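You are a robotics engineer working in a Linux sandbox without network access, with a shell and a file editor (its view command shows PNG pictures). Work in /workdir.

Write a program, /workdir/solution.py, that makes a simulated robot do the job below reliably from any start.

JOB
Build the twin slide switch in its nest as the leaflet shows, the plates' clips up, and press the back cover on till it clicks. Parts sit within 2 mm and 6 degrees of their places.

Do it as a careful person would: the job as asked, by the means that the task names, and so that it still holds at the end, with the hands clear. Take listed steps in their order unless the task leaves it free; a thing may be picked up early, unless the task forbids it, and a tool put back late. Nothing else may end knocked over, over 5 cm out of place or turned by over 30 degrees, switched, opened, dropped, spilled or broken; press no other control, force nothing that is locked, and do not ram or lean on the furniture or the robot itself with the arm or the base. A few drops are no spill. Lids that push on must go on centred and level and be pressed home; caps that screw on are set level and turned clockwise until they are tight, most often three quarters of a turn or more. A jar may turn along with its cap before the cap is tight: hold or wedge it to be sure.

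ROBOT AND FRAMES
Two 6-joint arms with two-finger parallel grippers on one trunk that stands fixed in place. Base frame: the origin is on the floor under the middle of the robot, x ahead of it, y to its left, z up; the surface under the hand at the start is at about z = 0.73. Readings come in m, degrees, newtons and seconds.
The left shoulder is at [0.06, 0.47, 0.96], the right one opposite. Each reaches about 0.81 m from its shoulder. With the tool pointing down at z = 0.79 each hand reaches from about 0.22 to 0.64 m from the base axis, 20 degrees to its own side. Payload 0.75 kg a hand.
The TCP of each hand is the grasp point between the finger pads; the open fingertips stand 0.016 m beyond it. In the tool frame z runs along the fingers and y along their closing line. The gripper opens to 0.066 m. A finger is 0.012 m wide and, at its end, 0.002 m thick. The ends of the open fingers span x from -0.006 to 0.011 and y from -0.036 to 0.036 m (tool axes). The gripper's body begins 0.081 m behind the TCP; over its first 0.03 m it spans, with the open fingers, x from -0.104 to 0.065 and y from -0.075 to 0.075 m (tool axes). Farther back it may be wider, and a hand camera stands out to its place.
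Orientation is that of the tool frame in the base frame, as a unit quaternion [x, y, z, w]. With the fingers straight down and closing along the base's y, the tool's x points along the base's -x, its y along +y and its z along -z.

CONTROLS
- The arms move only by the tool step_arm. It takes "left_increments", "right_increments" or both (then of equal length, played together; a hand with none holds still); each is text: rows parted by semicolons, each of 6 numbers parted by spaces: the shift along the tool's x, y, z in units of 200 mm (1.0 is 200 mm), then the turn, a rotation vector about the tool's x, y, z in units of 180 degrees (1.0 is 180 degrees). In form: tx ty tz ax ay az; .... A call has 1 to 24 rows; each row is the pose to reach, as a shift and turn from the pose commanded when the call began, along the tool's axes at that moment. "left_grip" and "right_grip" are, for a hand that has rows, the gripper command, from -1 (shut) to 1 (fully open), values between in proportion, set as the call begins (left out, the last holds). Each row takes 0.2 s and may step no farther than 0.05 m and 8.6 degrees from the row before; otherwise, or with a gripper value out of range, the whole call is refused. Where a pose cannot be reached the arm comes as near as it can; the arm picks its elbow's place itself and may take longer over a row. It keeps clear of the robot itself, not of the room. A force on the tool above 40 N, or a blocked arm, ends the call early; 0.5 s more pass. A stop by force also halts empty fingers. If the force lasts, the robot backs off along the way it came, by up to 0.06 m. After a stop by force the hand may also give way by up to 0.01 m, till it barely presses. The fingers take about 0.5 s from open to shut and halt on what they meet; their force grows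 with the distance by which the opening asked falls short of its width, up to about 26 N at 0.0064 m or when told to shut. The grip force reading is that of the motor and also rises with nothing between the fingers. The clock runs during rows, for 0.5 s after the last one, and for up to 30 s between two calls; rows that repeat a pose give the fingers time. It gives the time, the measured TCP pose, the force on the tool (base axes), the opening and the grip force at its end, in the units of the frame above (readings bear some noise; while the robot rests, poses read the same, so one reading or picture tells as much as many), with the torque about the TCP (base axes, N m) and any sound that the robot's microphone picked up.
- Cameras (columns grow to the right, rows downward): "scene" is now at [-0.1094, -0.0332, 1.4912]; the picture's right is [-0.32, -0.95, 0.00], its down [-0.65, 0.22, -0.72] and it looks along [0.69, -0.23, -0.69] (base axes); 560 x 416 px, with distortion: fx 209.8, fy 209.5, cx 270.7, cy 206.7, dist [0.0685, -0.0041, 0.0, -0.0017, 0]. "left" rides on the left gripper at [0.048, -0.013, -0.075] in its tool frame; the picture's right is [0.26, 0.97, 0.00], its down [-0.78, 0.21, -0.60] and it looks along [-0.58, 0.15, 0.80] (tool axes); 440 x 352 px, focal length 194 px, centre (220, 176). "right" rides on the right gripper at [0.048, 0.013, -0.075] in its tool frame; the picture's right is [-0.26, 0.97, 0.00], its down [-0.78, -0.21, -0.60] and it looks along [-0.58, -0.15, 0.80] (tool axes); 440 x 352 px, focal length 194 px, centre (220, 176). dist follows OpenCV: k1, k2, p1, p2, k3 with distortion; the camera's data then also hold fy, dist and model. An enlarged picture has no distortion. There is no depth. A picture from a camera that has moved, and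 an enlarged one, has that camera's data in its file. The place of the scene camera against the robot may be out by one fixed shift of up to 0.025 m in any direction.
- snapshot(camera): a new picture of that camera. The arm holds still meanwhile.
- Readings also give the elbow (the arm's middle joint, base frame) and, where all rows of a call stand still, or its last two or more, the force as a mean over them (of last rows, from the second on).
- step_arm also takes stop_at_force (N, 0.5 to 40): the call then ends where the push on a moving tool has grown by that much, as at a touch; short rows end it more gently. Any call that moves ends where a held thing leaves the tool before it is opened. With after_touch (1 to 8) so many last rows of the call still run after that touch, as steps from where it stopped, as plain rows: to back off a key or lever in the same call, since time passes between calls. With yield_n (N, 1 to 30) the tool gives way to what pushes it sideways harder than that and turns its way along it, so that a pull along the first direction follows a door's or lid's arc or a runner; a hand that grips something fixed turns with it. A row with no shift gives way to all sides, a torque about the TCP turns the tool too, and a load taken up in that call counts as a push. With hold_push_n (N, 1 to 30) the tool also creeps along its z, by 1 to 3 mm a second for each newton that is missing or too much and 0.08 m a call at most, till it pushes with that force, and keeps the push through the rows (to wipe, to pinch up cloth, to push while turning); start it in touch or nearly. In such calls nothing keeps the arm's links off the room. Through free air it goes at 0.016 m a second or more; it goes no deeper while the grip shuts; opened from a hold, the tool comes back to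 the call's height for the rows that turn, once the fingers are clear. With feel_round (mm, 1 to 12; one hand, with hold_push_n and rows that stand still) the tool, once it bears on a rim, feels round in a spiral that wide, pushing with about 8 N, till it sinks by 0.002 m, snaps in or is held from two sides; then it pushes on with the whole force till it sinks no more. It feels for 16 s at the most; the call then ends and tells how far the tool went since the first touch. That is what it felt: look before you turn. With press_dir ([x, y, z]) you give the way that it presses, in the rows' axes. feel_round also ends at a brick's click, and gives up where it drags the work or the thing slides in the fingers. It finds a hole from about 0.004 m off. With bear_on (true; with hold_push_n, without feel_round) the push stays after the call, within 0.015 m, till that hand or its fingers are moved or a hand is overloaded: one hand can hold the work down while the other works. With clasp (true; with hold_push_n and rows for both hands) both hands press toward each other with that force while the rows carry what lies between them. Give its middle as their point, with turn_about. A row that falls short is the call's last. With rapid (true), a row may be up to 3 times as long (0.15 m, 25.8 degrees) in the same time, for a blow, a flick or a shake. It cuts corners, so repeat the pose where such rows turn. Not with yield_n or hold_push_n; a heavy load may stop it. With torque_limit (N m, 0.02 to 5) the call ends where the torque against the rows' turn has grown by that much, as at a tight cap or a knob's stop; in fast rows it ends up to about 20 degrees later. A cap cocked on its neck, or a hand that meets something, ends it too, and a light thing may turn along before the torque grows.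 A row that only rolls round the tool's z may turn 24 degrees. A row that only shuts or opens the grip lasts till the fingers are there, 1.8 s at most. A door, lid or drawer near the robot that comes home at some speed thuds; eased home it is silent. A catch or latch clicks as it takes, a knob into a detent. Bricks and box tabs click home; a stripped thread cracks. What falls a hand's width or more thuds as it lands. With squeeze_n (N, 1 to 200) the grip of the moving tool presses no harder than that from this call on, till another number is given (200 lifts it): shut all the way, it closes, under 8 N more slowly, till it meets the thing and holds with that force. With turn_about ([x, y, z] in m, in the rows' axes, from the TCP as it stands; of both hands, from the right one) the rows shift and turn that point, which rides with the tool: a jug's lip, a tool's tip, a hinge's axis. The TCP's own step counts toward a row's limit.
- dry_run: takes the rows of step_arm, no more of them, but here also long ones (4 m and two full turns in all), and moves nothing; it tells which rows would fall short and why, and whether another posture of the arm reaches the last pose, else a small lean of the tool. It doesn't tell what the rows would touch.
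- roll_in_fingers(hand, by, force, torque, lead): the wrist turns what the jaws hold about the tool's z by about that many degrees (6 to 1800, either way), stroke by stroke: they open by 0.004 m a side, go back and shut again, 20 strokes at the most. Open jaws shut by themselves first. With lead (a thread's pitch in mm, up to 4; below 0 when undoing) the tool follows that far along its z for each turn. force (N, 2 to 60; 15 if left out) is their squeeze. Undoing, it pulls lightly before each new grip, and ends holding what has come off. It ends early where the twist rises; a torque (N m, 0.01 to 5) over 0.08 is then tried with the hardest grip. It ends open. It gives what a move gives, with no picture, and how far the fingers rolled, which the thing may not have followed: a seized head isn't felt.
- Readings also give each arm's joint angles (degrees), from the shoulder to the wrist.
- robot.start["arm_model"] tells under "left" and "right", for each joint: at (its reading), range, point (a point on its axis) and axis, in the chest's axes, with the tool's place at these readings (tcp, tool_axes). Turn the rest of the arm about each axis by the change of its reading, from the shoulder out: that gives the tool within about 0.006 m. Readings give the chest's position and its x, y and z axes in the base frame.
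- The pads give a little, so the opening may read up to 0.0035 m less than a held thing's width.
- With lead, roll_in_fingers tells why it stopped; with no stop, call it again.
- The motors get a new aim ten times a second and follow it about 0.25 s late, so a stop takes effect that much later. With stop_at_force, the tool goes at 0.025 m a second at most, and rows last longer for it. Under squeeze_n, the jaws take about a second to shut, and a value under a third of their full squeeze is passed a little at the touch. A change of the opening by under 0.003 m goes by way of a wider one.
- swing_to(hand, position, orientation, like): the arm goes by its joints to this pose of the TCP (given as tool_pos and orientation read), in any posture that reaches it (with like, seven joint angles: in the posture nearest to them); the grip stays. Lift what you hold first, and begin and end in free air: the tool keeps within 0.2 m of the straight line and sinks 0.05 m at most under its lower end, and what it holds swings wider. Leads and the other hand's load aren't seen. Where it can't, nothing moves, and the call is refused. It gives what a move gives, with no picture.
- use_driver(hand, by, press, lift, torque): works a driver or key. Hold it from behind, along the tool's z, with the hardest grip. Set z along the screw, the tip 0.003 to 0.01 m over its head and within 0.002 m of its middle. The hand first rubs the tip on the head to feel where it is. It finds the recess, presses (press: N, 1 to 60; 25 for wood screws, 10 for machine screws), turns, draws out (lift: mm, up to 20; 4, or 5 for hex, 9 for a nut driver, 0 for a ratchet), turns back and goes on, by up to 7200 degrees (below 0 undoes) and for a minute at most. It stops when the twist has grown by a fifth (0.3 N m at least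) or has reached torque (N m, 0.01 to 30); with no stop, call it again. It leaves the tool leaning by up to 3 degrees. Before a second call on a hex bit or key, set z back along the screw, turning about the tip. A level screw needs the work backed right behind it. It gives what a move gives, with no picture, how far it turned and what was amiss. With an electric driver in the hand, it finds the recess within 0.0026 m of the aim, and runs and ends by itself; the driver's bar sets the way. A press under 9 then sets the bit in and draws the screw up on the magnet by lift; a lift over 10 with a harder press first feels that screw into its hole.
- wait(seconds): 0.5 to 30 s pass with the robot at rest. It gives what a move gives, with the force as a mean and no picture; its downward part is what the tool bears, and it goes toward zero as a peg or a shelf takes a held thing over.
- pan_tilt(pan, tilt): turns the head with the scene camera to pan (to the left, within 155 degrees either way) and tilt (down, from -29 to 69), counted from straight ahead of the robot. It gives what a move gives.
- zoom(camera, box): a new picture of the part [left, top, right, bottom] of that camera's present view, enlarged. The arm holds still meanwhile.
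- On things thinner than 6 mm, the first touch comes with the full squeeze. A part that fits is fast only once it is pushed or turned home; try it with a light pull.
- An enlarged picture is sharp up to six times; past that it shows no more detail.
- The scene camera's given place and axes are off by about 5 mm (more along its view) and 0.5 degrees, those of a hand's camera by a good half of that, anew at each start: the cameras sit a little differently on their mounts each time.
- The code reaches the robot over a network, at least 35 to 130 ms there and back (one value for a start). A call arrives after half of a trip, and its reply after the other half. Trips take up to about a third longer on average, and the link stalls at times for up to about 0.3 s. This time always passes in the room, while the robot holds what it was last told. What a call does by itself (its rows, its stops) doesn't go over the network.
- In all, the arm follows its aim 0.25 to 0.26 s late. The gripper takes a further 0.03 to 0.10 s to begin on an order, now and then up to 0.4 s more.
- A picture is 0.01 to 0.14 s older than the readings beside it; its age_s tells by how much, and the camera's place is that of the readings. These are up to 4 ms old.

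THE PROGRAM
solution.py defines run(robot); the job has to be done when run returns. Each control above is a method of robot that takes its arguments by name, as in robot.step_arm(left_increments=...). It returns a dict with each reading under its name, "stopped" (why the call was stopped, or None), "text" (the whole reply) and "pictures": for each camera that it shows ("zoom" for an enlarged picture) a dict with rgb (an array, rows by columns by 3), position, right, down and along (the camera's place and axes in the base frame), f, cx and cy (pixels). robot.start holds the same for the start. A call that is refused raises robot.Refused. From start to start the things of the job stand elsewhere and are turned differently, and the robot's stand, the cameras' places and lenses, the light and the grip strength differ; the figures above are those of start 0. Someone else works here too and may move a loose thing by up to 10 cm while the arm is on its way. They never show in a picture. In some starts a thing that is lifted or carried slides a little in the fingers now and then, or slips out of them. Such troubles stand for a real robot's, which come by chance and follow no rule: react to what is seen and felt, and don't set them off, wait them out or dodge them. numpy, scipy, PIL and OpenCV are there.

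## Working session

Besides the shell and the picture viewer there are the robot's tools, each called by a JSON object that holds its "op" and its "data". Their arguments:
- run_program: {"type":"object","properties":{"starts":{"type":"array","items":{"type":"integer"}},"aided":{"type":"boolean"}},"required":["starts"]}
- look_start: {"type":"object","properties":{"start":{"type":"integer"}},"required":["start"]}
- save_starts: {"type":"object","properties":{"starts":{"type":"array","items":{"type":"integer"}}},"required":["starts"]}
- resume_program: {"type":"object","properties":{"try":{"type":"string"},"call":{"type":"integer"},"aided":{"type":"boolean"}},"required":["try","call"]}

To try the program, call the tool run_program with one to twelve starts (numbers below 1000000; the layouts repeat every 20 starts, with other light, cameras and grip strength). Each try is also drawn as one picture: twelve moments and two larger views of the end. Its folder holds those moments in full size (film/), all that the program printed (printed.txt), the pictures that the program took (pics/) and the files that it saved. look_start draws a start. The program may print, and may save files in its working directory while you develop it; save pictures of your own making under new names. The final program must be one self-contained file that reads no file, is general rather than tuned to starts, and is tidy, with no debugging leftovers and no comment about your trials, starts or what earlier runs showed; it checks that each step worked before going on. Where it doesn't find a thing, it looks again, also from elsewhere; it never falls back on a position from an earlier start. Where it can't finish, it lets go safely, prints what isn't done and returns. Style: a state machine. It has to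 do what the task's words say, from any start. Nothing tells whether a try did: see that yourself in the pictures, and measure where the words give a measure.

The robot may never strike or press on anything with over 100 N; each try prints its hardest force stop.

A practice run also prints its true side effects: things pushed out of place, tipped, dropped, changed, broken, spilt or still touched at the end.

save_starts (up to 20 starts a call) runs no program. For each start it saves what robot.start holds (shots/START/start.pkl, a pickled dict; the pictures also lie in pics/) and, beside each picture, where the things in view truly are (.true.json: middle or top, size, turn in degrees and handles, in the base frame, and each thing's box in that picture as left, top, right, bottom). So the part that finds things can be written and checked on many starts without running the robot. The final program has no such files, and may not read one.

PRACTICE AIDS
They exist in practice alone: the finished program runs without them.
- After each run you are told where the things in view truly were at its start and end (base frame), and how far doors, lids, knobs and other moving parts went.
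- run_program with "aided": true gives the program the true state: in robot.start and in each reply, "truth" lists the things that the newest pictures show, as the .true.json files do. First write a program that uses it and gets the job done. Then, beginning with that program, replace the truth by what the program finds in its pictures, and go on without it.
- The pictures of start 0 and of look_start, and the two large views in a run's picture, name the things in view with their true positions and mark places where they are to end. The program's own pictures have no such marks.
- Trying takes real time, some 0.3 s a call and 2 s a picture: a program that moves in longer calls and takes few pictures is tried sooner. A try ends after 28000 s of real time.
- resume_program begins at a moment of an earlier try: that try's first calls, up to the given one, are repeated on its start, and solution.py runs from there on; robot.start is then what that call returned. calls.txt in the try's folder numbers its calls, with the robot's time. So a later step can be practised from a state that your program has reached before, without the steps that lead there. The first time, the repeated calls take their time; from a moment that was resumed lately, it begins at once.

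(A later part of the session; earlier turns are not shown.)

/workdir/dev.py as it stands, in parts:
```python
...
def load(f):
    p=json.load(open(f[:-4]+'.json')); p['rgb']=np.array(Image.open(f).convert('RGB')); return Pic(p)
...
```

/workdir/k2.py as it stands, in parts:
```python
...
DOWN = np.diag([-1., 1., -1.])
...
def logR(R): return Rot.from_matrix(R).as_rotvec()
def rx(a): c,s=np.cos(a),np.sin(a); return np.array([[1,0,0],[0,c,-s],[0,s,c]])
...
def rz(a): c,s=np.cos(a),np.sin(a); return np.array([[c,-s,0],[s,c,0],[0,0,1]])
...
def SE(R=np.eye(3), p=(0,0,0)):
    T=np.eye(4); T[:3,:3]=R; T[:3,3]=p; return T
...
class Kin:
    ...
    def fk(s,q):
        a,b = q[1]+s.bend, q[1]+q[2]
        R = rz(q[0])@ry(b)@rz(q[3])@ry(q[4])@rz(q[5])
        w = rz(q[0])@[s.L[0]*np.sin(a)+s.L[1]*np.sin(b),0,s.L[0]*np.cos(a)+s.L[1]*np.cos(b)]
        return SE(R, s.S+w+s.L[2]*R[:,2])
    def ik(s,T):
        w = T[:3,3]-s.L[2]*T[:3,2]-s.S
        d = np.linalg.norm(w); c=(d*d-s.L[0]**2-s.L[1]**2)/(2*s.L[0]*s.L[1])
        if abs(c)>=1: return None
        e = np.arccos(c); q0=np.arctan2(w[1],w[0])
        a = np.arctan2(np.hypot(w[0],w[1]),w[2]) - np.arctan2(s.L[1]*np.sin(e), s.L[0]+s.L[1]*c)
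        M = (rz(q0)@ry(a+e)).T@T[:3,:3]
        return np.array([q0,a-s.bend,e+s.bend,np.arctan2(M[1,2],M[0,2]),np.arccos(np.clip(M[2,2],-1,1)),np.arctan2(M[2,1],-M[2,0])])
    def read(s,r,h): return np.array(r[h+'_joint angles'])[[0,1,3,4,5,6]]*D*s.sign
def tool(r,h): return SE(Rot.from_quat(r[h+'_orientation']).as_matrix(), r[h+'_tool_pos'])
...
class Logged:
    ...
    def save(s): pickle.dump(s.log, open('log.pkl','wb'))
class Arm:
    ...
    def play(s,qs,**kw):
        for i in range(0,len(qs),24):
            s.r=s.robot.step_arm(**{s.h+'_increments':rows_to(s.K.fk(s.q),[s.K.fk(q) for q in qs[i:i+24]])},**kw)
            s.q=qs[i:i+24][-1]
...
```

```bash
cd /workdir; export OMP_NUM_THREADS=1 OPENBLAS_NUM_THREADS=1; cat > an8.py <<'E'
exec(open('/workdir/dev.py').read())
st=pickle.load(open('shots/0/start.pkl','rb'))
O=pickle.load(open(f'runs/013_start0/out.pkl','rb'));h='left';K=Kin(st,h)
L=pickle.load(open(f'runs/013_start0/log.pkl','rb'))
print({k:v for k,v in L[10][2].items()})
R=[r for n,kw,r in L if n=='step_arm']
E=[]
for o in O:
    if o[0]==h:
        r=[r for r in R if r[h+'_contact_force']==o[6] and r[h+'_torque']==o[7]][0]
        q=K.read(r,h); T=K.fk(q); U=tool(r,h); C=K.fk(o[4])
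        E.append(np.r_[(o[5]-q)/D,(U[:3,3]-T[:3,3])*1000,logR(U[:3,:3]@T[:3,:3].T)/D])
        if o[1]<6: print(o[1],o[2],'%2d'%o[3],(o[4]-o[5])/D,(o[4]-q)/D)
print(np.mean(E,0),np.std(E,0))
E
python3 an8.py
```

```text
{'stopped': None, 'text': "time_s: 21.5\nleft_tool_pos: [0.5592, 0.447, 0.8664]\nleft_orientation: [-0.384, 0.919, 0.084, -0.024]\nleft_contact_force: [-2.0, 0.4, -6.3]\nleft_mean force: [-1.84, 0.51, -5.33]\nleft_torque: [0.1, 0.13, -0.05]\nleft_finger_gap: 0.0659\nleft_finger_force: 0.1\nleft_joint angles: [5.5, 39.6, 0.0, 67.9, -7.2, 79.7, 52.6]\nleft_elbow: [0.2938, 0.449, 1.1521]\nright_tool_pos: [0.4188, -0.0361, 0.8703]\nright_orientation: [-0.465, 0.885, 0.01, -0.006]\nright_contact_force: [2.9, 3.1, -5.4]\nright_mean force: [1.31, 1.77, -5.81]\nright_torque: [-0.19, 0.32, 0.0]\nright_finger_gap: 0.0661\nright_finger_force: 0.1\nright_joint angles: [49.9, 49.4, 0.0, 48.3, 1.3, 82.6, -5.8]\nright_elbow: [0.2305, -0.2656, 1.1113]\nleft joints allow a turn about the tool's z of: [220.0, -120.0]\nright joints allow a turn about the tool's z of: [180.0, -170.0]\nchest position: [0.0001, 0.0001, 0.9601]\nchest axes: [[1.0, 0.0, 0.0], [0.0, 1.0, 0.0], [0.0, 0.0, 1.0]]\nhead pan, tilt: [-18.8, 43.6]", 'time_s': 21.5, 'left_tool_pos': [0.5592, 0.447, 0.8664], 'left_orientation': [-0.384, 0.919, 0.084, -0.024], 'left_contact_force': [-2.0, 0.4, -6.3], 'left_mean force': [-1.84, 0.51, -5.33], 'left_torque': [0.1, 0.13, -0.05], 'left_finger_gap': 0.0659, 'left_finger_force': 0.1, 'left_joint angles': [5.5, 39.6, 0.0, 67.9, -7.2, 79.7, 52.6], 'left_elbow': [0.2938, 0.449, 1.1521], 'right_tool_pos': [0.4188, -0.0361, 0.8703], 'right_orientation': [-0.465, 0.885, 0.01, -0.006], 'right_contact_force': [2.9, 3.1, -5.4], 'right_mean force': [1.31, 1.77, -5.81], 'right_torque':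 [-0.19, 0.32, 0.0], 'right_finger_gap': 0.0661, 'right_finger_force': 0.1, 'right_joint angles': [49.9, 49.4, 0.0, 48.3, 1.3, 82.6, -5.8], 'right_elbow': [0.2305, -0.2656, 1.1113], "left joints allow a turn about the tool's z of": [220.0, -120.0], "right joints allow a turn about the tool's z of": [180.0, -170.0], 'chest position': [0.0001, 0.0001, 0.9601], 'chest axes': [[1.0, 0.0, 0.0], [0.0, 1.0, 0.0], [0.0, 0.0, 1.0]], 'head pan, tilt': [-18.8, 43.6]}
0 0  1 [ 0.32 -0.04  0.35  0.13 -0.26  0.19] [ 0.28  0.    0.32  0.15 -0.18  0.09]
0 0 -1 [-0.02 -1.6  -0.63 -0.15 -0.49 -0.02] [-0.02 -1.7  -0.48 -0.15 -0.58 -0.11]
0 1  1 [ 0.11 -0.01  0.1   0.03  0.02  0.36] [ 0.08  0.    0.22  0.15 -0.08  0.19]
0 1 -1 [-0.21 -1.42 -0.76  0.   -0.05 -0.55] [-0.22 -1.4  -0.78  0.05 -0.08 -0.71]
1 0  1 [ 0.25 -0.36  0.15  0.26  0.01  0.08] [ 0.28 -0.41  0.17  0.23  0.    0.01]
1 0 -1 [-0.2  -2.71 -0.23  0.13 -0.4  -0.26] [-0.22 -2.71 -0.23  0.23 -0.5  -0.29]
1 1  1 [ 0.1  -0.66 -0.02  0.09 -0.14  0.35] [ 0.08 -0.61 -0.03  0.13 -0.1   0.31]
1 1 -1 [-0.13 -2.29 -1.02  0.11 -0.02 -0.5 ] [-0.12 -2.31 -1.03  0.13  0.   -0.49]
2 0  1 [ 0.1  -0.35  0.04 -0.08  0.01 -0.08] [ 0.02 -0.36  0.06 -0.04 -0.04 -0.22]
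2 0 -1 [-0.25 -2.29 -0.91 -0.06 -0.11 -0.21] [-0.28 -2.26 -0.84 -0.04 -0.24 -0.32]
2 1  1 [ 0.02 -0.3  -0.05  0.18 -0.03  0.17] [ 0.02 -0.36  0.06  0.16 -0.14  0.18]
2 1 -1 [-0.07 -2.39 -0.48  0.   -0.18 -0.38] [-0.08 -2.36 -0.44 -0.14 -0.24 -0.32]
3 0  1 [ 0.16 -0.25  0.17  0.29  0.16 -0.08] [ 0.13 -0.21  0.16  0.2   0.26 -0.1 ]
3 0 -1 [-0.27 -2.02 -0.54 -0.04 -0.41 -0.31] [-0.27 -2.01 -0.54 -0.1  -0.44 -0.4 ]
3 1  1 [ 0.01 -0.28  0.09 -0.02 -0.11  0.09] [ 0.03 -0.21  0.06 -0.2  -0.14  0.1 ]
3 1 -1 [-0.12 -2.05 -0.6  -0.32 -0.23  0.04] [-0.07 -2.11 -0.54 -0.3  -0.34  0.1 ]
4 0  1 [-0.04 -0.13 -0.41  0.25  0.29 -0.11] [-0.02 -0.09 -0.54  0.15  0.41 -0.15]
4 0 -1 [-0.14 -2.19 -0.94 -0.11 -0.15 -0.05] [-0.12 -2.19 -0.94 -0.15 -0.09 -0.05]
4 1  1 [ 0.1  -0.26  0.1   0.32  0.17  0.38] [ 0.18 -0.29  0.16  0.25  0.11  0.45]
4 1 -1 [-0.25 -2.31 -0.72 -0.05 -0.17 -0.51] [-0.22 -2.29 -0.74 -0.15 -0.09 -0.55]
5 0  1 [ 0.24 -0.46  0.1   0.35  0.12  0.11] [ 0.16 -0.44  0.1   0.36  0.14 -0.05]
5 0 -1 [-0.08 -2.56 -0.9   0.05 -0.36  0.07] [-0.14 -2.54 -1.    0.06 -0.26  0.05]
5 1  1 [ 0.15 -0.44 -0.05  0.31  0.18  0.47] [ 0.16 -0.34 -0.2   0.36  0.34  0.45]
5 1 -1 [ 0.02 -2.59 -0.67  0.01 -0.05 -0.3 ] [-0.04 -2.54 -0.7  -0.04 -0.06 -0.35]
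[-0.03  0.01  0.02  0.03 -0.02 -0.09 -0.11 -0.1  -0.15  0.01 -0.    0.04] [0.04 0.05 0.08 0.12 0.09 0.12 0.25 0.23 0.28 0.07 0.07 0.06]
```

```bash
cd /workdir; export OMP_NUM_THREADS=1 OPENBLAS_NUM_THREADS=1; sed -n '/^def run/,$p' runs/009_start0/solution.py; sed -n '/^def run/,$p' runs/010_start0/solution.py; cat an4.py; python3 an4.py | head -90
```

```text
def run(robot):
    robot = Logged(robot)
    try: go(robot)
    finally: robot.save()
def go(robot):
    A = Arms(robot)
    global print
    print = lambda *a: None
    r = A.move(right=([0.25,-0.42,1.0],DOWN))
    R = Rx(-22)@Rz(90)@DOWN
    P = np.array([0.47,0.02,0.85])
    r = robot.swing_to(hand='left', position=list(P), orientation=list(Rot.from_matrix(R).as_quat()))
    K = Kin(robot.start,'left')
    q0 = K.ik(P,R,joints(r,'left'))
    st = np.radians([0.1,0.35,0.2,0.15,0.15,0.15])
    q = q0.copy()
    for sg,n,fr in ((1,6,[1]),(-1,18,[.4,.7,.9,1]),(1,18,[.4,.7,.9,1]),(-1,18,[1,1,1]),(1,18,[1,1,1]),(-1,18,[.2,.4,.6,.75,.87,.95,1,1]),(1,18,[.2,.4,.6,.75,.87,.95,1,1])):
        for k in range(n):
            robot.step_arm(left_increments=rows_to(K.fk(q),[K.fk(q+sg*st*f) for f in fr]))
            q = q + sg*st
def run(robot):
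    robot = Logged(robot)
    try: go(robot)
    finally: robot.save()
def go(robot):
    A = Arms(robot)
    global print
    print = lambda *a: None
    r = A.move(right=([0.25,-0.42,1.0],DOWN))
    R = Rx(-22)@Rz(90)@DOWN
    P = np.array([0.47,0.02,0.85])
    r = robot.swing_to(hand='left', position=list(P), orientation=list(Rot.from_matrix(R).as_quat()))
    K = Kin(robot.start,'left')
    def go(P2,R2):
        nonlocal P,R
        robot.step_arm(left_increments=rows_to((P,R),[(P2,R2)])); P,R=P2,R2
    for k in range(24): go(P+[0,0,-0.0004],R)
    for k in range(24): go(P+[-0.0003,-0.0003,0],R)
    for k in range(24): go(P,R@Rz(0.1))
    for j,d in ((4,0.08),(3,0.08),(0,-0.03)):
      for k in range(24):
        q=K.ik(P,R,joints(r,'left')); q[j]+=np.radians(d); go(*K.fk(q))
exec(open('lib0.py').read()); exec(open('kin.py').read())
import sys, cv2
np.set_printoptions(precision=2, suppress=True, linewidth=200)
L = pickle.load(open(sys.argv[1]+'/log.pkl','rb'))
K = Kin(L[0][2],'left')
cmd=None; out=[]
for name,kw,r in L:
    if name=='swing_to':
        cmd=(np.array(kw['position']),Rot.from_quat(kw['orientation']).as_matrix()); c0=cmd
    if cmd is None or 'left_tool_pos' not in r: continue
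    if name=='step_arm':
        row=np.array(kw['left_increments'].split(';')[-1].split(),float)
        cmd=(cmd[0]+cmd[1]@row[:3]*0.2, cmd[1]@Rot.from_rotvec(row[3:]*np.pi).as_matrix())
    p,R=pose(r,'left'); q=joints(r,'left')
    f=lambda p,R:np.r_[(p-c0[0])*1000,np.degrees(Rot.from_matrix(c0[1].T@R).as_rotvec())]
    out.append(np.r_[f(*cmd),np.degrees(K.ik(*cmd,q)),f(p,R),np.degrees(q)])
out=np.array(out)
im=np.full((900,1400,3),255,np.uint8)
for j in range(12):
    x0=(j//6)*700; y0=(j%6)*150
    c=out[:,j]; m=out[:,12+j]; lo=min(c.min(),m.min()); hi=max(c.max(),m.max())
    for arr,col in ((c,(0,0,0)),(m,(0,0,255))):
        pts=np.stack([x0+10+np.arange(len(c))*680/len(c), y0+145-(arr-lo)/(hi-lo)*140],1)
        cv2.polylines(im,[(pts*16).astype(np.int32)],False,col,1,cv2.LINE_AA,4)
    cv2.putText(im,'%s range %.2f'%('x y z rx ry rz j0 j1 j2 j3 j4 j5'.split()[j],hi-lo),(x0+300,y0+15),0,0.5,(255,0,0))
cv2.imwrite('/tmp/m.png',im)Traceback (most recent call last):
  File "/workdir/an4.py", line 4, in <module>
    L = pickle.load(open(sys.argv[1]+'/log.pkl','rb'))
                         ~~~~~~~~^^^
IndexError: list index out of range
```

```bash
cd /workdir; export OMP_NUM_THREADS=1 OPENBLAS_NUM_THREADS=1; python3 an4.py runs/010_start0
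```

```text
(no output)
```

View /tmp/m.png

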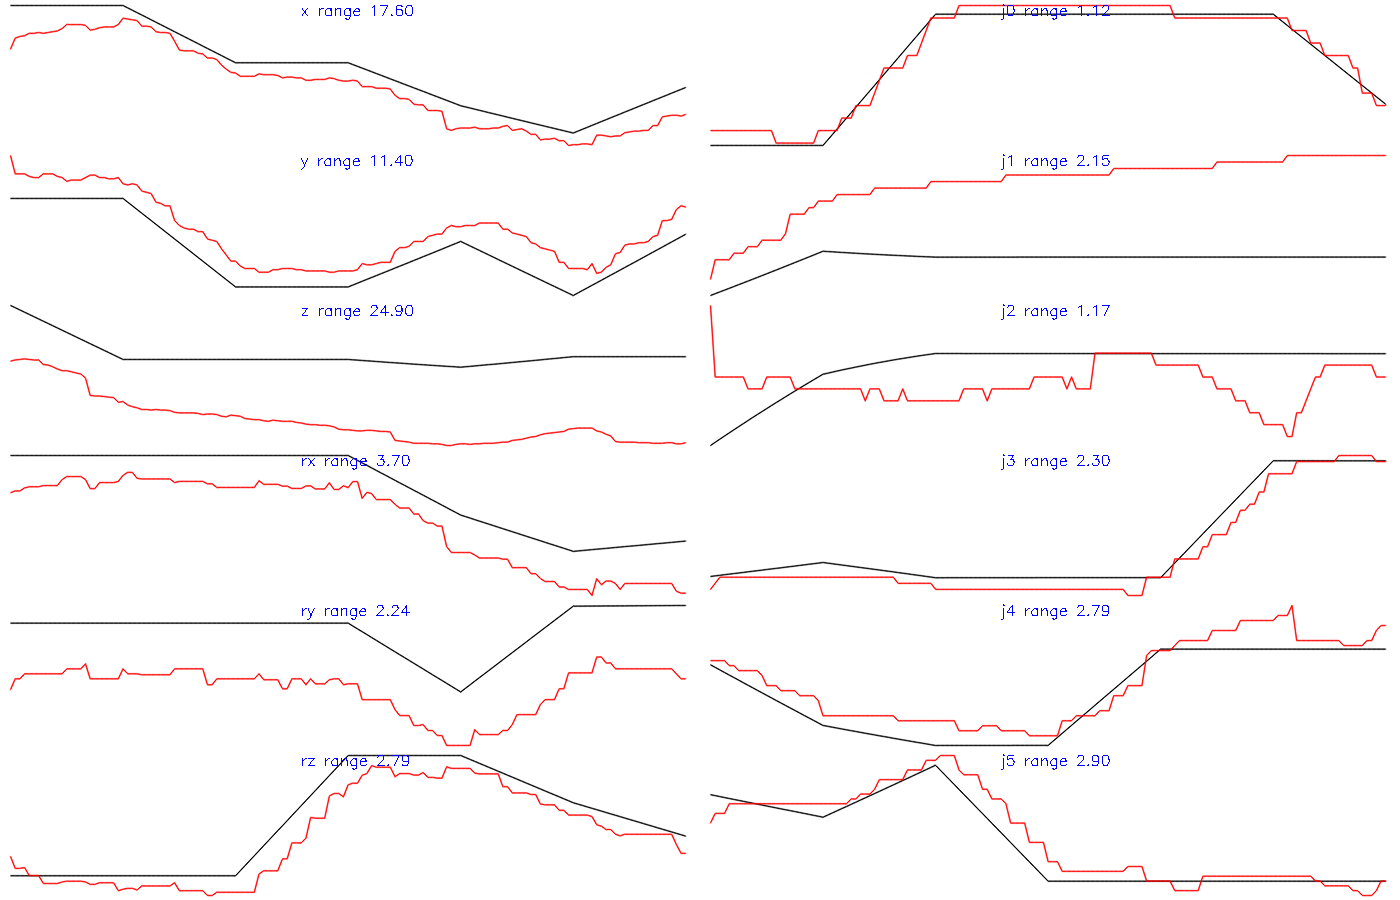

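```bash
cd /workdir; cat > body.py <<'E'
def run(robot):
    robot = Logged(robot)
    out=[]
    try: go(robot,out)
    finally: robot.save(); pickle.dump(out,open('out.pkl','wb'))
def go(robot,out):
    a=Arm(robot,'left'); b=Arm(robot,'right'); b.go(b.K.ik(SE(DOWN,[0.25,-0.42,1.0])))
    rng=np.random.default_rng(int(robot.start['left_tool_pos'][0]*1e5))
    def swing(q):
        T=a.K.fk(q); l=list(q*a.K.sign/D); l.insert(2,0.)
        a.r=robot.swing_to(hand='left',position=list(T[:3,3]),orientation=list(Rot.from_matrix(T[:3,:3]).as_quat()),like=l); a.q=q
    q0=a.K.ik(SE(rx(-22*D)@rz(90*D)@DOWN,[0.47,0.02,0.88])); a.go(q0)
    for k in range(7):
        q=q0+rng.uniform(-1,1,6)*D*2
        for mode in (0,1,2):
            for sg in (1,-1):
                d=np.array([.6,3.2,1.5,1.,1.,1.])*D*sg*rng.uniform(1,1.3,6); w=np.array([0,0,0,0,0,-4*sg])*D
                t=a.r['time_s']
                if mode==0: a.play([q-d/2,q-d]); t=a.r['time_s']; swing(q)
                elif mode==1: a.play([q-d/2,q-d,q-d,q-d/2+w,q,q+w,q,q+w,q+w/2,q+w/4,q])
                else: a.play([q-d/2,q-d,q-d]+[q-d*f for f in (.7,.45,.25,.12,.05,0,0)])
                out.append((mode,k,a.r['time_s']-t,sg,q,a.K.ik(tool(a.r,a.h))))
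E
cat k2.py body.py > solution.py
```

```text
(no output)
```

{"op": "run_program", "data": {"starts": [0,1]}}

```text
start 0: the program crashed; ended at 36 s after 21 calls; force stops 0; side effects: none; picture: runs/014_start0/film.png
truly, at the start (base frame, m): slide switch frame middle [0.368, 0.173, 0.74], turned 2.0 degrees; green slider middle [0.574, 0.241, 0.738], turned -120.0 degrees; red slider middle [0.54, 0.102, 0.742], turned 35.0 degrees; staked switch plate middle [0.484, -0.096, 0.742], turned -77.0 degrees; terminal block middle [0.473, 0.142, 0.739], turned -177.0 degrees; staked switch plate middle [0.519, -0.105, 0.746], turned -90.0 degrees; terminal block middle [0.592, -0.293, 0.739], turned 67.0 degrees; back cover middle [0.3, -0.075, 0.742], turned -18.0 degrees; nest insert middle [0.465, -0.395, 0.737], turned -94.0 degrees; leaflet middle [0.73, -0.033, 0.863], turned -95.0 degrees; guide pillar middle [0.65, -0.34, 0.78], turned -90.0 degrees
truly, at the end (base frame, m): slide switch frame middle [0.368, 0.173, 0.74], turned 2.0 degrees; green slider middle [0.574, 0.241, 0.738], turned -120.0 degrees; red slider middle [0.54, 0.102, 0.742], turned 35.0 degrees; staked switch plate middle [0.484, -0.096, 0.742], turned -77.0 degrees; terminal block middle [0.473, 0.142, 0.739], turned -177.0 degrees; staked switch plate middle [0.519, -0.105, 0.746], turned -90.0 degrees; terminal block middle [0.592, -0.293, 0.739], turned 67.0 degrees; back cover middle [0.3, -0.075, 0.742], turned -18.0 degrees; leaflet middle [0.73, -0.033, 0.863], turned -95.0 degrees; nest insert middle [0.465, -0.395, 0.737], turned -94.0 degrees; guide pillar middle [0.65, -0.34, 0.78], turned -90.0 degrees; guide pillar middle [0.65,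 -0.38, 0.78], turned -90.0 degrees
Traceback (most recent call last):
  File "solution.py", line 82, in run
    try: go(robot,out)
         ~~^^^^^^^^^^^
  File "solution.py", line 97, in go
    if mode==0: a.play([q-d/2,q-d]); t=a.r['time_s']; swing(q)
                ~~~~~~^^^^^^^^^^^^^
  File "solution.py", line 62, in play
    s.r=s.robot.step_arm(**{s.h+'_increments':rows_to(s.K.fk(s.q),[s.K.fk(q) for q in qs[i:i+24]])},**kw)
        ~~~~~~~~~~~~~~~~^^^^^^^^^^^^^^^^^^^^^^^^^^^^^^^^^^^^^^^^^^^^^^^^^^^^^^^^^^^^^^^^^^^^^^^^^^^^^^^^^
  File "solution.py", line 47, in f
    r = getattr(s._r, name)(**kw)
Refused: row 1 steps farther than a row can; nothing moved

start 1: the program crashed; ended at 37 s after 21 calls; force stops 0; side effects: none; picture: runs/014_start1/film.png
truly, at the start (base frame, m): slide switch frame middle [0.346, 0.13, 0.74], turned 150.0 degrees; green slider middle [0.552, 0.124, 0.742], turned 116.0 degrees; red slider middle [0.563, 0.062, 0.742], turned 144.0 degrees; staked switch plate middle [0.471, -0.005, 0.746], turned -90.0 degrees; terminal block middle [0.407, -0.139, 0.739], turned 132.0 degrees; staked switch plate middle [0.509, -0.01, 0.743], turned -91.0 degrees; terminal block middle [0.401, 0.051, 0.739], turned -10.0 degrees; back cover middle [0.527, -0.148, 0.742], turned -122.0 degrees; leaflet middle [0.711, 0.147, 0.863], turned -96.0 degrees; nest insert middle [0.465, -0.295, 0.737], turned -94.0 degrees; guide pillar middle [0.65, -0.24, 0.78], turned -90.0 degrees; guide pillar middle [0.65, -0.28, 0.78], turned -90.0 degrees
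truly, at the end (base frame, m): slide switch frame middle [0.346, 0.13, 0.74], turned 150.0 degrees; green slider middle [0.552, 0.124, 0.742], turned 116.0 degrees; staked switch plate middle [0.471, -0.005, 0.746], turned -90.0 degrees; terminal block middle [0.407, -0.139, 0.739], turned 132.0 degrees; staked switch plate middle [0.509, -0.01, 0.743], turned -91.0 degrees; terminal block middle [0.401, 0.051, 0.739], turned -10.0 degrees; back cover middle [0.527, -0.148, 0.742], turned -122.0 degrees; leaflet middle [0.711, 0.147, 0.863], turned -96.0 degrees; guide pillar middle [0.65, -0.24, 0.78], turned -90.0 degrees; nest insert middle [0.465, -0.295, 0.737], turned -94.0 degrees; die spring middle [0.46, -0.595, 0.752], turned -90.0 degrees; guide pillar middle [0.65, -0.28, 0.78], turned -90.0 degrees; die spring middle [0.46, -0.66, 0.752], turned -90.0 degrees; staking punch middle [0.65, -0.32, 0.758], turned -90.0 degrees; staking punch middle [0.65, -0.36, 0.758], turned -90.0 degrees
Traceback (most recent call last):
  File "solution.py", line 82, in run
    try: go(robot,out)
         ~~^^^^^^^^^^^
  File "solution.py", line 97, in go
    if mode==0: a.play([q-d/2,q-d]); t=a.r['time_s']; swing(q)
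                ~~~~~~^^^^^^^^^^^^^
  File "solution.py", line 62, in play
    s.r=s.robot.step_arm(**{s.h+'_increments':rows_to(s.K.fk(s.q),[s.K.fk(q) for q in qs[i:i+24]])},**kw)
        ~~~~~~~~~~~~~~~~^^^^^^^^^^^^^^^^^^^^^^^^^^^^^^^^^^^^^^^^^^^^^^^^^^^^^^^^^^^^^^^^^^^^^^^^^^^^^^^^^
  File "solution.py", line 47, in f
    r = getattr(s._r, name)(**kw)
Refused: row 1 steps farther than a row can; nothing moved
```

```bash
cd /workdir; cat > an9.py <<'E'
exec(open('/workdir/dev.py').read())
for s in (0,1):
  O=pickle.load(open(f'runs/014_start{s}/out.pkl','rb'))
  for m in (0,1,2):
    for sg in (1,-1):
        E=np.array([(o[4]-o[5])/D for o in O if o[0]==m and o[3]==sg]); print(s,m,'%2d'%sg,E.mean(0),E.std(0),np.mean([o[2] for o in O if o[0]==m]))
E
python3 an9.py
```

```text
0 0  1 [ 0.16 -0.33  0.02  0.09  0.14  0.19] [0.04 0.1  0.3  0.16 0.03 0.  ] 0.8499999999999996
0 0 -1 [-0.15 -2.98 -0.69 -0.31 -0.33 -0.08] [0.01 0.06 0.16 0.12 0.1  0.01] 0.8499999999999996
0 1  1 [ 0.07 -0.63 -0.38  0.03  0.11  0.02] [0.03 0.21 0.09 0.04 0.02 0.06] 2.825
0 1 -1 [-0.08 -2.74 -0.4  -0.13 -0.13 -0.28] [0.01 0.16 0.36 0.16 0.35 0.21] 2.825
0 2  1 [ 0.13 -0.44 -0.05 -0.05  0.09  0.23] [0.03 0.02 0.17 0.07 0.23 0.01] 2.575
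0 2 -1 [-0.18 -3.02 -0.39 -0.18 -0.37 -0.07] [0.03 0.13 0.08 0.   0.03 0.18] 2.575
1 0  1 [ 0.09 -0.54  0.33  0.04  0.04  0.15] [0.03 0.01 0.03 0.1  0.08 0.03] 0.8999999999999999
1 0 -1 [-0.12 -3.02 -0.55 -0.29 -0.56 -0.07] [0.01 0.11 0.24 0.05 0.28 0.09] 0.8999999999999999
1 1  1 [ 0.06 -0.65 -0.13 -0.19 -0.17  0.64] [0.06 0.01 0.08 0.06 0.03 0.06] 2.8
1 1 -1 [-0.08 -2.65 -0.63 -0.17  0.02 -0.17] [0.04 0.11 0.29 0.   0.23 0.02] 2.8
1 2  1 [ 0.1  -0.29 -0.54 -0.15  0.38  0.04] [0.04 0.07 0.   0.07 0.04 0.08] 2.6000000000000005
1 2 -1 [-0.09 -3.02 -0.53 -0.22 -0.32  0.14] [0.03 0.04 0.08 0.03 0.07 0.04] 2.6000000000000005
```

```bash
cd /workdir; ls runs | tail -3; cat > body.py <<'E'
def run(robot):
    robot = Logged(robot)
    out=[]
    try: go(robot,out)
    finally: robot.save(); pickle.dump(out,open('out.pkl','wb'))
def go(robot,out):
    a=Arm(robot,'left'); b=Arm(robot,'right'); b.go(b.K.ik(SE(DOWN,[0.25,-0.42,1.0])))
    rng=np.random.default_rng(1)
    def swing(q):
        T=a.K.fk(q); l=list(q*a.K.sign/D); l.insert(2,0.)
        a.r=robot.swing_to(hand='left',position=list(T[:3,3]),orientation=list(Rot.from_matrix(T[:3,:3]).as_quat()),like=l); a.q=q
    q0=a.K.ik(SE(rx(-22*D)@rz(90*D)@DOWN,[0.47,0.02,0.88])); a.go(q0)
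    d0=np.array([.6,3.2,1.5,1.,1.,1.])*D
    for mode in (0,2):
        for k in range(14):
            q=q0+rng.uniform(-1,1,6)*D*(k>=6)
            d=d0*rng.uniform(1,1.3,6) if k>=6 else d0
            a.play([q,q-d/2,q-d])
            if mode==0: swing(q)
            else: a.play([q-d*f for f in (.7,.45,.25,.12,.05,0,0)])
            out.append((mode,k,q,a.K.ik(tool(a.r,a.h))))
    for j,st in ((0,.02),(4,.05),(1,.04)):
        for k in range(20):
            q=a.q.copy(); q[j]+=st*D; swing(q); out.append((10+j,k,q,a.K.ik(tool(a.r,a.h)),a.r['left_tool_pos'],a.r['time_s']))
E
cat k2.py body.py > solution.py
```

```text
013_start20
014_start0
014_start1
```

{"op": "run_program", "data": {"starts": [0]}}

```text
start 0: the program ran to its end; ended at 129 s after 120 calls; force stops 0; side effects: none; picture: runs/015_start0/film.png
truly, at the start (base frame, m): slide switch frame middle [0.368, 0.173, 0.74], turned 2.0 degrees; green slider middle [0.574, 0.241, 0.738], turned -120.0 degrees; red slider middle [0.54, 0.102, 0.742], turned 35.0 degrees; staked switch plate middle [0.484, -0.096, 0.742], turned -77.0 degrees; terminal block middle [0.473, 0.142, 0.739], turned -177.0 degrees; staked switch plate middle [0.519, -0.105, 0.746], turned -90.0 degrees; terminal block middle [0.592, -0.293, 0.739], turned 67.0 degrees; back cover middle [0.3, -0.075, 0.742], turned -18.0 degrees; nest insert middle [0.465, -0.395, 0.737], turned -94.0 degrees; leaflet middle [0.73, -0.033, 0.863], turned -95.0 degrees; guide pillar middle [0.65, -0.34, 0.78], turned -90.0 degrees
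truly, at the end (base frame, m): slide switch frame middle [0.368, 0.173, 0.74], turned 2.0 degrees; green slider middle [0.574, 0.241, 0.738], turned -120.0 degrees; red slider middle [0.54, 0.102, 0.742], turned 35.0 degrees; staked switch plate middle [0.484, -0.096, 0.742], turned -77.0 degrees; terminal block middle [0.473, 0.142, 0.739], turned -177.0 degrees; staked switch plate middle [0.519, -0.105, 0.746], turned -90.0 degrees; terminal block middle [0.592, -0.293, 0.739], turned 67.0 degrees; back cover middle [0.3, -0.075, 0.742], turned -18.0 degrees; leaflet middle [0.73, -0.033, 0.863], turned -95.0 degrees; nest insert middle [0.465, -0.395, 0.737], turned -94.0 degrees; guide pillar middle [0.65, -0.34, 0.78], turned -90.0 degrees; guide pillar middle [0.65, -0.38, 0.78], turned -90.0 degrees
```

```bash
cd /workdir; cat > an9.py <<'E'
exec(open('/workdir/dev.py').read())
O=pickle.load(open(sorted(glob.glob('runs/*/out.pkl'))[-1],'rb'))
for o in O: print(o[0],o[1],(o[2]-o[3])/D, *([o[3]/D,np.array(o[4])*1000,o[5]] if o[0]>9 else []))
E
python3 an9.py
```

```text
0 0 [ 0.16 -0.46  0.31  0.1   0.08  0.1 ]
0 1 [ 0.2  -0.44  0.19 -0.08  0.11  0.42]
0 2 [ 0.1  -0.39  0.06  0.23  0.13  0.13]
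0 3 [ 0.17 -0.33  0.04  0.14  0.19 -0.11]
0 4 [ 0.29 -0.18 -0.2  -0.    0.46  0.16]
0 5 [ 0.23 -0.37  0.15 -0.03  0.18  0.18]
0 6 [ 0.2  -0.3  -0.02  0.04  0.35  0.08]
0 7 [ 0.2  -0.47  0.12 -0.03  0.15  0.08]
0 8 [ 0.25 -0.42  0.27 -0.07 -0.01  0.27]
0 9 [ 0.19 -0.49  0.12 -0.11  0.08  0.38]
0 10 [ 0.19 -0.29 -0.11  0.01  0.38  0.23]
0 11 [ 0.23 -0.53  0.43 -0.18 -0.01  0.45]
0 12 [ 0.23 -0.23 -0.19 -0.13  0.39  0.14]
0 13 [ 0.12 -0.53  0.3   0.25  0.01  0.21]
2 0 [ 0.18 -0.48 -0.65 -0.22  0.02  0.17]
2 1 [ 0.19 -0.21 -0.61 -0.01  0.41  0.1 ]
2 2 [ 0.19 -0.36 -0.1  -0.06  0.06  0.22]
2 3 [ 0.14 -0.48 -0.35  0.06  0.08  0.24]
2 4 [ 0.16 -0.68  0.11 -0.05 -0.08  0.02]
2 5 [ 0.2  -0.34 -0.06 -0.07  0.01  0.25]
2 6 [ 0.23 -0.62  0.35 -0.34 -0.19  0.35]
2 7 [ 0.23 -0.26 -0.43 -0.24  0.43  0.12]
2 8 [ 0.17 -0.18 -0.63  0.17  0.39 -0.18]
2 9 [ 0.12 -0.43 -0.54  0.09  0.44  0.16]
2 10 [ 0.07 -0.33 -0.22  0.13  0.21 -0.  ]
2 11 [ 0.11 -0.12 -0.53 -0.01  0.17  0.19]
2 12 [ 0.16 -0.54 -0.11 -0.28  0.14  0.07]
2 13 [ 0.14 -0.5  -0.1  -0.15  0.08  0.13]
10 0 [ 0.12 -0.61  0.04 -0.03 -0.08  0.07] [ -42.71   48.26   52.5   -17.9    64.43 -127.95] [471.4  15.  874.9] 81.6
10 1 [ 0.14 -0.63  0.07 -0.03 -0.08  0.08] [ -42.72   48.28   52.47  -17.9    64.43 -127.96] [471.4  14.9 874.8] 82.4
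10 2 [ 0.16 -0.61 -0.02 -0.02 -0.02  0.06] [ -42.72   48.25   52.56  -17.91   64.36 -127.94] [471.3  15.  874.6] 83.2
10 3 [ 0.12 -0.61 -0.08  0.01  0.03 -0.03] [ -42.66   48.26   52.63  -17.94   64.32 -127.85] [471.7  15.5 874.2] 84.0
10 4 [ 0.13 -0.71  0.07 -0.02 -0.15  0.01] [ -42.65   48.35   52.47  -17.91   64.49 -127.88] [471.7  15.6 874. ] 84.8
10 5 [ 0.15 -0.7   0.02 -0.04 -0.1   0.08] [ -42.65   48.34   52.53  -17.9    64.45 -127.96] [471.7  15.7 873.8] 85.6
10 6 [ 0.17 -0.62 -0.13 -0.03 -0.04  0.05] [ -42.65   48.26   52.67  -17.91   64.38 -127.93] [471.5  15.9 873.8] 86.4
10 7 [ 0.12 -0.62 -0.17  0.02 -0.02 -0.13] [ -42.57   48.26   52.72  -17.96   64.37 -127.75] [471.9  16.4 873.6] 87.2
10 8 [ 0.14 -0.62 -0.25  0.01  0.05 -0.06] [ -42.57   48.26   52.79  -17.94   64.29 -127.82] [471.9  16.5 873.2] 88.0
10 9 [ 0.05 -0.8   0.08  0.   -0.23 -0.1 ] [ -42.47   48.45   52.46  -17.93   64.57 -127.78] [472.8  17.1 873. ] 88.8
10 10 [ 0.06 -0.79  0.03  0.01 -0.2  -0.12] [ -42.46   48.43   52.51  -17.94   64.55 -127.76] [472.8  17.2 872.9] 89.5
10 11 [ 0.07 -0.79  0.03  0.01 -0.19 -0.14] [ -42.44   48.44   52.51  -17.95   64.54 -127.74] [472.9  17.3 872.8] 90.3
10 12 [ 0.08 -0.78 -0.02  0.02 -0.17 -0.16] [ -42.44   48.43   52.56  -17.95   64.51 -127.72] [472.9  17.4 872.7] 91.1
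10 13 [ 0.1  -0.79 -0.03  0.02 -0.15 -0.16] [ -42.44   48.43   52.57  -17.95   64.5  -127.72] [472.9  17.4 872.6] 91.9
10 14 [ 0.1  -0.75 -0.11  0.04 -0.09 -0.12] [ -42.41   48.4    52.65  -17.97   64.43 -127.75] [473.   17.6 872.5] 92.7
10 15 [ 0.1  -0.75 -0.13  0.04  0.04 -0.08] [ -42.4    48.4    52.67  -17.97   64.31 -127.8 ] [473.4  17.5 872.5] 93.5
10 16 [ 0.12 -0.77 -0.15  0.04  0.08 -0.09] [ -42.4    48.42   52.7   -17.97   64.26 -127.79] [473.4  17.5 872.2] 94.3
10 17 [ 0.12 -0.76 -0.2   0.05  0.12 -0.13] [ -42.38   48.41   52.75  -17.99   64.23 -127.75] [473.5  17.7 872. ] 95.0
10 18 [ 0.17 -0.82 -0.16 -0.09  0.06  0.03] [ -42.4    48.47   52.7   -17.85   64.29 -127.91] [473.5  17.9 871.5] 95.8
10 19 [ 0.18 -0.82 -0.22 -0.08  0.11  0.  ] [ -42.4    48.46   52.76  -17.86   64.23 -127.88] [473.5  18.  871.2] 96.6
14 0 [ 0.15 -0.81 -0.32  0.07  0.23 -0.09] [ -42.37   48.45   52.86  -18.     64.17 -127.79] [473.3  18.  870.9] 97.4
14 1 [ 0.15 -0.8  -0.37  0.08  0.32 -0.11] [ -42.36   48.45   52.92  -18.01   64.13 -127.76] [473.3  18.1 870.7] 98.2
14 2 [ 0.14 -0.79 -0.43  0.08  0.41 -0.14] [ -42.36   48.44   52.97  -18.02   64.09 -127.74] [473.3  18.2 870.5] 99.1
14 3 [ 0.16 -0.81 -0.64 -0.07  0.48 -0.02] [ -42.38   48.46   53.18  -17.86   64.07 -127.86] [472.8  19.  868.9] 99.9
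14 4 [ 0.11 -0.91 -0.47  0.04  0.32 -0.06] [ -42.33   48.56   53.01  -17.97   64.27 -127.82] [472.8  19.1 868.8] 100.7
14 5 [ 0.1  -0.91 -0.46  0.04  0.37 -0.08] [ -42.31   48.56   53.01  -17.98   64.28 -127.8 ] [472.9  19.2 868.8] 101.5
14 6 [ 0.1  -0.9  -0.51  0.05  0.47 -0.01] [ -42.31   48.55   53.06  -17.98   64.22 -127.87] [472.9  19.2 868.7] 102.3
14 7 [ 0.08 -0.84 -0.68  0.07  0.62 -0.06] [ -42.3    48.49   53.23  -18.     64.12 -127.81] [472.8  19.5 868.4] 103.1
14 8 [ 0.14 -0.83 -0.76 -0.09  0.75  0.03] [ -42.36   48.47   53.3   -17.85   64.05 -127.9 ] [472.6  19.5 868. ] 103.8
14 9 [ 0.09 -0.91 -0.64  0.05  0.62 -0.12] [ -42.31   48.56   53.18  -17.98   64.23 -127.76] [472.5  19.6 867.8] 104.6
14 10 [ 0.08 -0.88 -0.72  0.06  0.71 -0.15] [ -42.3    48.53   53.26  -18.     64.19 -127.73] [472.5  19.8 867.7] 105.4
14 11 [ 0.08 -0.85 -0.81  0.07  0.82 -0.17] [ -42.3    48.5    53.35  -18.01   64.13 -127.71] [472.4  19.9 867.5] 106.2
14 12 [ 0.05 -0.78 -0.95  0.09  0.92 -0.22] [ -42.27   48.43   53.49  -18.02   64.07 -127.65] [472.4  20.3 867.5] 107.0
14 13 [ 0.05 -0.85 -0.84  0.07  0.82 -0.19] [ -42.26   48.5    53.38  -18.     64.23 -127.69] [472.3  20.4 867.3] 107.8
14 14 [ 0.05 -0.78 -1.    0.06  0.99 -0.05] [ -42.26   48.43   53.54  -17.99   64.11 -127.82] [472.2  20.6 867.1] 108.6
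14 15 [ 0.05 -0.88 -0.73  0.05  0.16  0.03] [ -42.27   48.52   53.27  -17.98   64.99 -127.91] [470.5  21.6 867.1] 109.4
14 16 [ 0.03 -0.95 -0.53  0.04 -0.05 -0.09] [ -42.24   48.59   53.07  -17.97   65.25 -127.79] [470.5  21.8 867.3] 110.2
14 17 [ 0.03 -0.95 -0.53  0.04  0.   -0.09] [ -42.24   48.59   53.07  -17.97   65.25 -127.79] [470.5  21.8 867.3] 111.1
14 18 [ 0.03 -0.95 -0.54  0.04  0.06 -0.1 ] [ -42.24   48.6    53.08  -17.98   65.23 -127.78] [470.5  21.8 867.2] 111.9
14 19 [ 0.03 -0.94 -0.56  0.03  0.01 -0.08] [ -42.24   48.59   53.1   -17.96   65.33 -127.8 ] [470.2  22.1 867.1] 112.7
11 0 [ 0.03 -0.83 -0.65  0.03  0.02 -0.08] [ -42.25   48.51   53.19  -17.96   65.32 -127.8 ] [470.   22.2 867.4] 113.5
11 1 [ 0.02 -0.8  -0.6   0.02 -0.01 -0.07] [ -42.24   48.53   53.14  -17.96   65.35 -127.8 ] [470.1  22.2 867.5] 114.3
11 2 [ 0.03 -0.79 -0.52  0.02 -0.06 -0.06] [ -42.24   48.56   53.06  -17.95   65.4  -127.82] [470.2  22.1 867.6] 115.1
11 3 [ 0.02 -0.77 -0.48  0.02 -0.08 -0.06] [ -42.24   48.58   53.02  -17.95   65.42 -127.82] [470.3  22.1 867.6] 115.9
11 4 [ 0.01 -0.75 -0.43  0.01 -0.11 -0.05] [ -42.23   48.6    52.97  -17.95   65.45 -127.83] [470.4  22.1 867.7] 116.7
11 5 [ 0.01 -0.71 -0.43  0.01 -0.11 -0.05] [ -42.23   48.6    52.97  -17.95   65.45 -127.83] [470.4  22.1 867.7] 117.5
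11 6 [ 0.   -0.66 -0.48  0.02 -0.07 -0.08] [ -42.22   48.59   53.03  -17.95   65.41 -127.8 ] [470.4  22.2 867.5] 118.3
11 7 [ 0.   -0.63 -0.5   0.03 -0.04 -0.09] [ -42.22   48.6    53.04  -17.96   65.39 -127.79] [470.4  22.2 867.3] 119.1
11 8 [-0.   -0.62 -0.47  0.03 -0.05 -0.09] [ -42.21   48.63   53.01  -17.96   65.39 -127.79] [470.5  22.2 867.2] 119.8
11 9 [ 0.04 -0.54 -0.59 -0.08  0.17 -0.06] [ -42.26   48.58   53.13  -17.85   65.18 -127.82] [470.6  22.  867. ] 120.6
11 10 [ 0.01 -0.61 -0.39 -0.   -0.05  0.02] [ -42.23   48.7    52.93  -17.93   65.39 -127.89] [470.6  22.  866.9] 121.4
11 11 [ 0.01 -0.58 -0.4   0.   -0.03  0.01] [ -42.23   48.7    52.94  -17.93   65.38 -127.89] [470.6  22.  866.8] 122.2
11 12 [ 0.   -0.52 -0.44  0.01 -0.01 -0.01] [ -42.22   48.69   52.99  -17.94   65.35 -127.87] [470.6  22.1 866.7] 123.0
11 13 [ 0.   -0.49 -0.46  0.01  0.02 -0.02] [ -42.22   48.7    53.    -17.94   65.32 -127.86] [470.6  22.1 866.5] 123.8
11 14 [-0.05 -0.49 -0.42  0.02 -0.   -0.07] [ -42.17   48.73   52.96  -17.95   65.35 -127.81] [471.   22.4 866.4] 124.6
11 15 [-0.05 -0.43 -0.46  0.03  0.03 -0.08] [ -42.16   48.72   53.01  -17.96   65.32 -127.79] [471.   22.5 866.3] 125.4
11 16 [-0.03 -0.39 -0.77  0.05  0.21 -0.14] [ -42.19   48.71   53.31  -17.98   65.14 -127.74] [470.3  22.8 864.7] 126.1
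11 17 [-0.03 -0.33 -0.87  0.06  0.28 -0.16] [ -42.19   48.69   53.41  -17.99   65.07 -127.71] [470.2  22.9 864.4] 126.9
11 18 [ 0.   -0.57 -0.53 -0.11  0.03 -0.03] [ -42.22   48.97   53.07  -17.82   65.32 -127.85] [470.3  22.9 863.1] 127.7
11 19 [ 0.   -0.53 -0.53 -0.11  0.03 -0.03] [ -42.22   48.97   53.07  -17.82   65.32 -127.85] [470.3  22.9 863.1] 128.5
```

```bash
cd /workdir; cat > an9.py <<'E'
exec(open('/workdir/dev.py').read())
st=pickle.load(open('shots/0/start.pkl','rb')); K=Kin(st,'left')
O=pickle.load(open('runs/015_start0/out.pkl','rb')); L=pickle.load(open('runs/015_start0/log.pkl','rb'))
for o in O:
    if o[0]<9:
        C,T=K.fk(o[2]),K.fk(o[3]); R0=rz(o[2][0])
        r=[r for n,kw,r in L if 'left_tool_pos' in r and np.abs(np.array(r['left_tool_pos'])-T[:3,3]).max()<1e-5][0]
        print(o[0],o[1],R0.T@(T[:3,3]-C[:3,3])*1000,R0.T@logR(T[:3,:3]@C[:3,:3].T)/D,(o[2]-K.read(r,'left'))/D, r['left_elbow'],r['left_contact_force'])
E
python3 an9.py
```

```text
0 0 [ 0.76 -2.02 -2.9 ] [-0.12  0.11 -0.03] [ 0.12 -0.52  0.33  0.2   0.11 -0.04] [0.2519, 0.2956, 1.1171] [3.6, -3.0, 3.6]
0 1 [ 0.34 -1.86 -3.5 ] [-0.02  0.26  0.21] [ 0.22 -0.32  0.03 -0.    0.31  0.26] [0.254, 0.2935, 1.1178] [1.9, -1.7, 2.6]
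0 2 [ 0.07 -1.7  -3.5 ] [-0.25  0.25  0.1 ] [ 0.12 -0.32  0.03  0.3   0.21  0.06] [0.2519, 0.2929, 1.1165] [2.4, -2.6, 3.1]
0 3 [ 0.19 -2.13 -3.  ] [-0.1   0.08 -0.19] [ 0.12 -0.32  0.13  0.2   0.11 -0.14] [0.2519, 0.2917, 1.1188] [2.1, -3.6, 3.2]
0 4 [ 0.16 -2.84 -2.8 ] [-0.01 -0.01 -0.  ] [ 0.22 -0.22 -0.17 -0.    0.41  0.06] [0.2491, 0.2923, 1.1189] [1.8, -2.8, 3.8]
0 5 [ 0.47 -2.29 -2.9 ] [-0.01  0.1  -0.02] [ 0.22 -0.32  0.13 -0.1   0.21  0.16] [0.2498, 0.2893, 1.1186] [2.1, -2.8, 3.3]
0 6 [ 0.51 -2.03 -2.92] [-0.04 -0.   -0.01] [ 0.2  -0.37  0.05  0.12  0.29 -0.04] [0.2486, 0.288, 1.1167] [2.2, -2.0, 2.8]
0 7 [ 0.07 -2.01 -4.18] [ 0.02  0.23 -0.09] [ 0.22 -0.48  0.1   0.07  0.09  0.06] [0.2531, 0.2896, 1.1128] [-2.6, 0.7, 1.1]
0 8 [ 0.31 -2.4  -2.81] [ 0.    0.23 -0.01] [ 0.17 -0.41  0.22  0.04  0.08  0.12] [0.2494, 0.2905, 1.1216] [2.0, -4.2, 4.4]
0 9 [-0.14 -1.66 -4.51] [0.02 0.41 0.16] [ 0.21 -0.58  0.21 -0.06 -0.05  0.3 ] [0.255, 0.2952, 1.1165] [-1.5, 0.7, 3.0]
0 10 [ 0.22 -1.86 -3.46] [-0.04  0.11  0.14] [ 0.19 -0.1  -0.42  0.12  0.56  0.09] [0.2515, 0.2964, 1.12] [2.7, -3.0, 4.0]
0 11 [ 0.78 -1.93 -3.16] [0.07 0.22 0.15] [ 0.24 -0.46  0.29 -0.05  0.11  0.42] [0.2502, 0.2857, 1.1165] [1.3, -2.3, 2.7]
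0 12 [-0.01 -1.83 -3.44] [0.11 0.09 0.  ] [ 0.22 -0.24 -0.16 -0.06  0.32  0.08] [0.2518, 0.298, 1.1175] [2.8, -2.1, 4.1]
0 13 [ 0.4  -2.03 -3.55] [-0.3   0.28  0.13] [ 0.1  -0.44  0.18  0.23  0.1   0.09] [0.2541, 0.2914, 1.1161] [2.4, -2.9, 2.5]
2 0 [-3.59 -1.26 -9.1 ] [ 0.17  1.15 -0.06] [ 0.12 -0.52 -0.57 -0.1  -0.09  0.06] [0.2533, 0.291, 1.1143] [-12.5, 12.1, 0.4]
2 1 [-1.71 -1.84 -5.6 ] [0.01 0.46 0.02] [ 0.22 -0.32 -0.37 -0.1   0.21  0.16] [0.2534, 0.2914, 1.1191] [4.8, -5.3, 4.6]
2 2 [-0.93 -1.8  -4.4 ] [0.01 0.46 0.02] [ 0.12 -0.32 -0.27 -0.    0.21  0.06] [0.2511, 0.2916, 1.1155] [2.5, -4.8, 4.5]
2 3 [-2.05 -1.61 -7.1 ] [-0.11  0.83  0.11] [ 0.12 -0.42 -0.37  0.2   0.11  0.06] [0.2543, 0.2929, 1.1163] [-8.2, 7.8, 0.7]
2 4 [-0.99 -1.58 -6.7 ] [ 0.04  0.66 -0.17] [ 0.12 -0.62 -0.07 -0.    0.11 -0.04] [0.2534, 0.2927, 1.1192] [-7.7, 5.1, 1.5]
2 5 [-0.93 -1.94 -4.  ] [0.01 0.46 0.02] [ 0.22 -0.22 -0.17 -0.    0.21  0.16] [0.2505, 0.2936, 1.118] [3.3, -3.7, 3.5]
2 6 [-0.48 -1.5  -4.88] [ 0.25  0.55 -0.03] [ 0.23 -0.55  0.15 -0.18 -0.01  0.22] [0.2534, 0.2882, 1.1134] [-4.5, 3.8, 1.6]
2 7 [-0.94 -1.52 -5.21] [ 0.22  0.3  -0.03] [ 0.22 -0.24 -0.45 -0.19  0.44  0.06] [0.25, 0.297, 1.1179] [-2.0, 1.5, 2.1]
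2 8 [-1.71 -2.14 -5.2 ] [-0.1   0.38 -0.18] [ 0.15 -0.1  -0.82  0.19  0.55 -0.29] [0.2524, 0.2892, 1.117] [-4.9, 4.0, 1.6]
2 9 [-1.64 -1.33 -7.36] [-0.1   0.61  0.19] [ 0.15 -0.46 -0.47 -0.03  0.37  0.16] [0.2569, 0.2919, 1.1162] [-6.1, 4.3, 2.2]
2 10 [-0.7  -1.05 -4.54] [-0.12  0.35  0.01] [ 0.09 -0.35 -0.22  0.14  0.22 -0.04] [0.2511, 0.2901, 1.1238] [3.2, -3.1, 2.8]
2 11 [-1.86 -1.08 -4.36] [-0.04  0.54  0.11] [ 0.12 -0.17 -0.49  0.07  0.11  0.07] [0.2485, 0.2927, 1.1227] [3.1, -1.8, 4.0]
2 12 [-0.9  -0.76 -6.63] [ 0.26  0.54 -0.1 ] [ 0.16 -0.5  -0.08 -0.31  0.13  0.09] [0.2505, 0.2909, 1.1218] [-7.8, 6.3, 0.9]
2 13 [-0.99 -1.06 -5.94] [ 0.11  0.55 -0.03] [ 0.08 -0.55 -0.06 -0.03  0.05  0.02] [0.2533, 0.2899, 1.1182] [-3.3, 2.3, 1.6]
```

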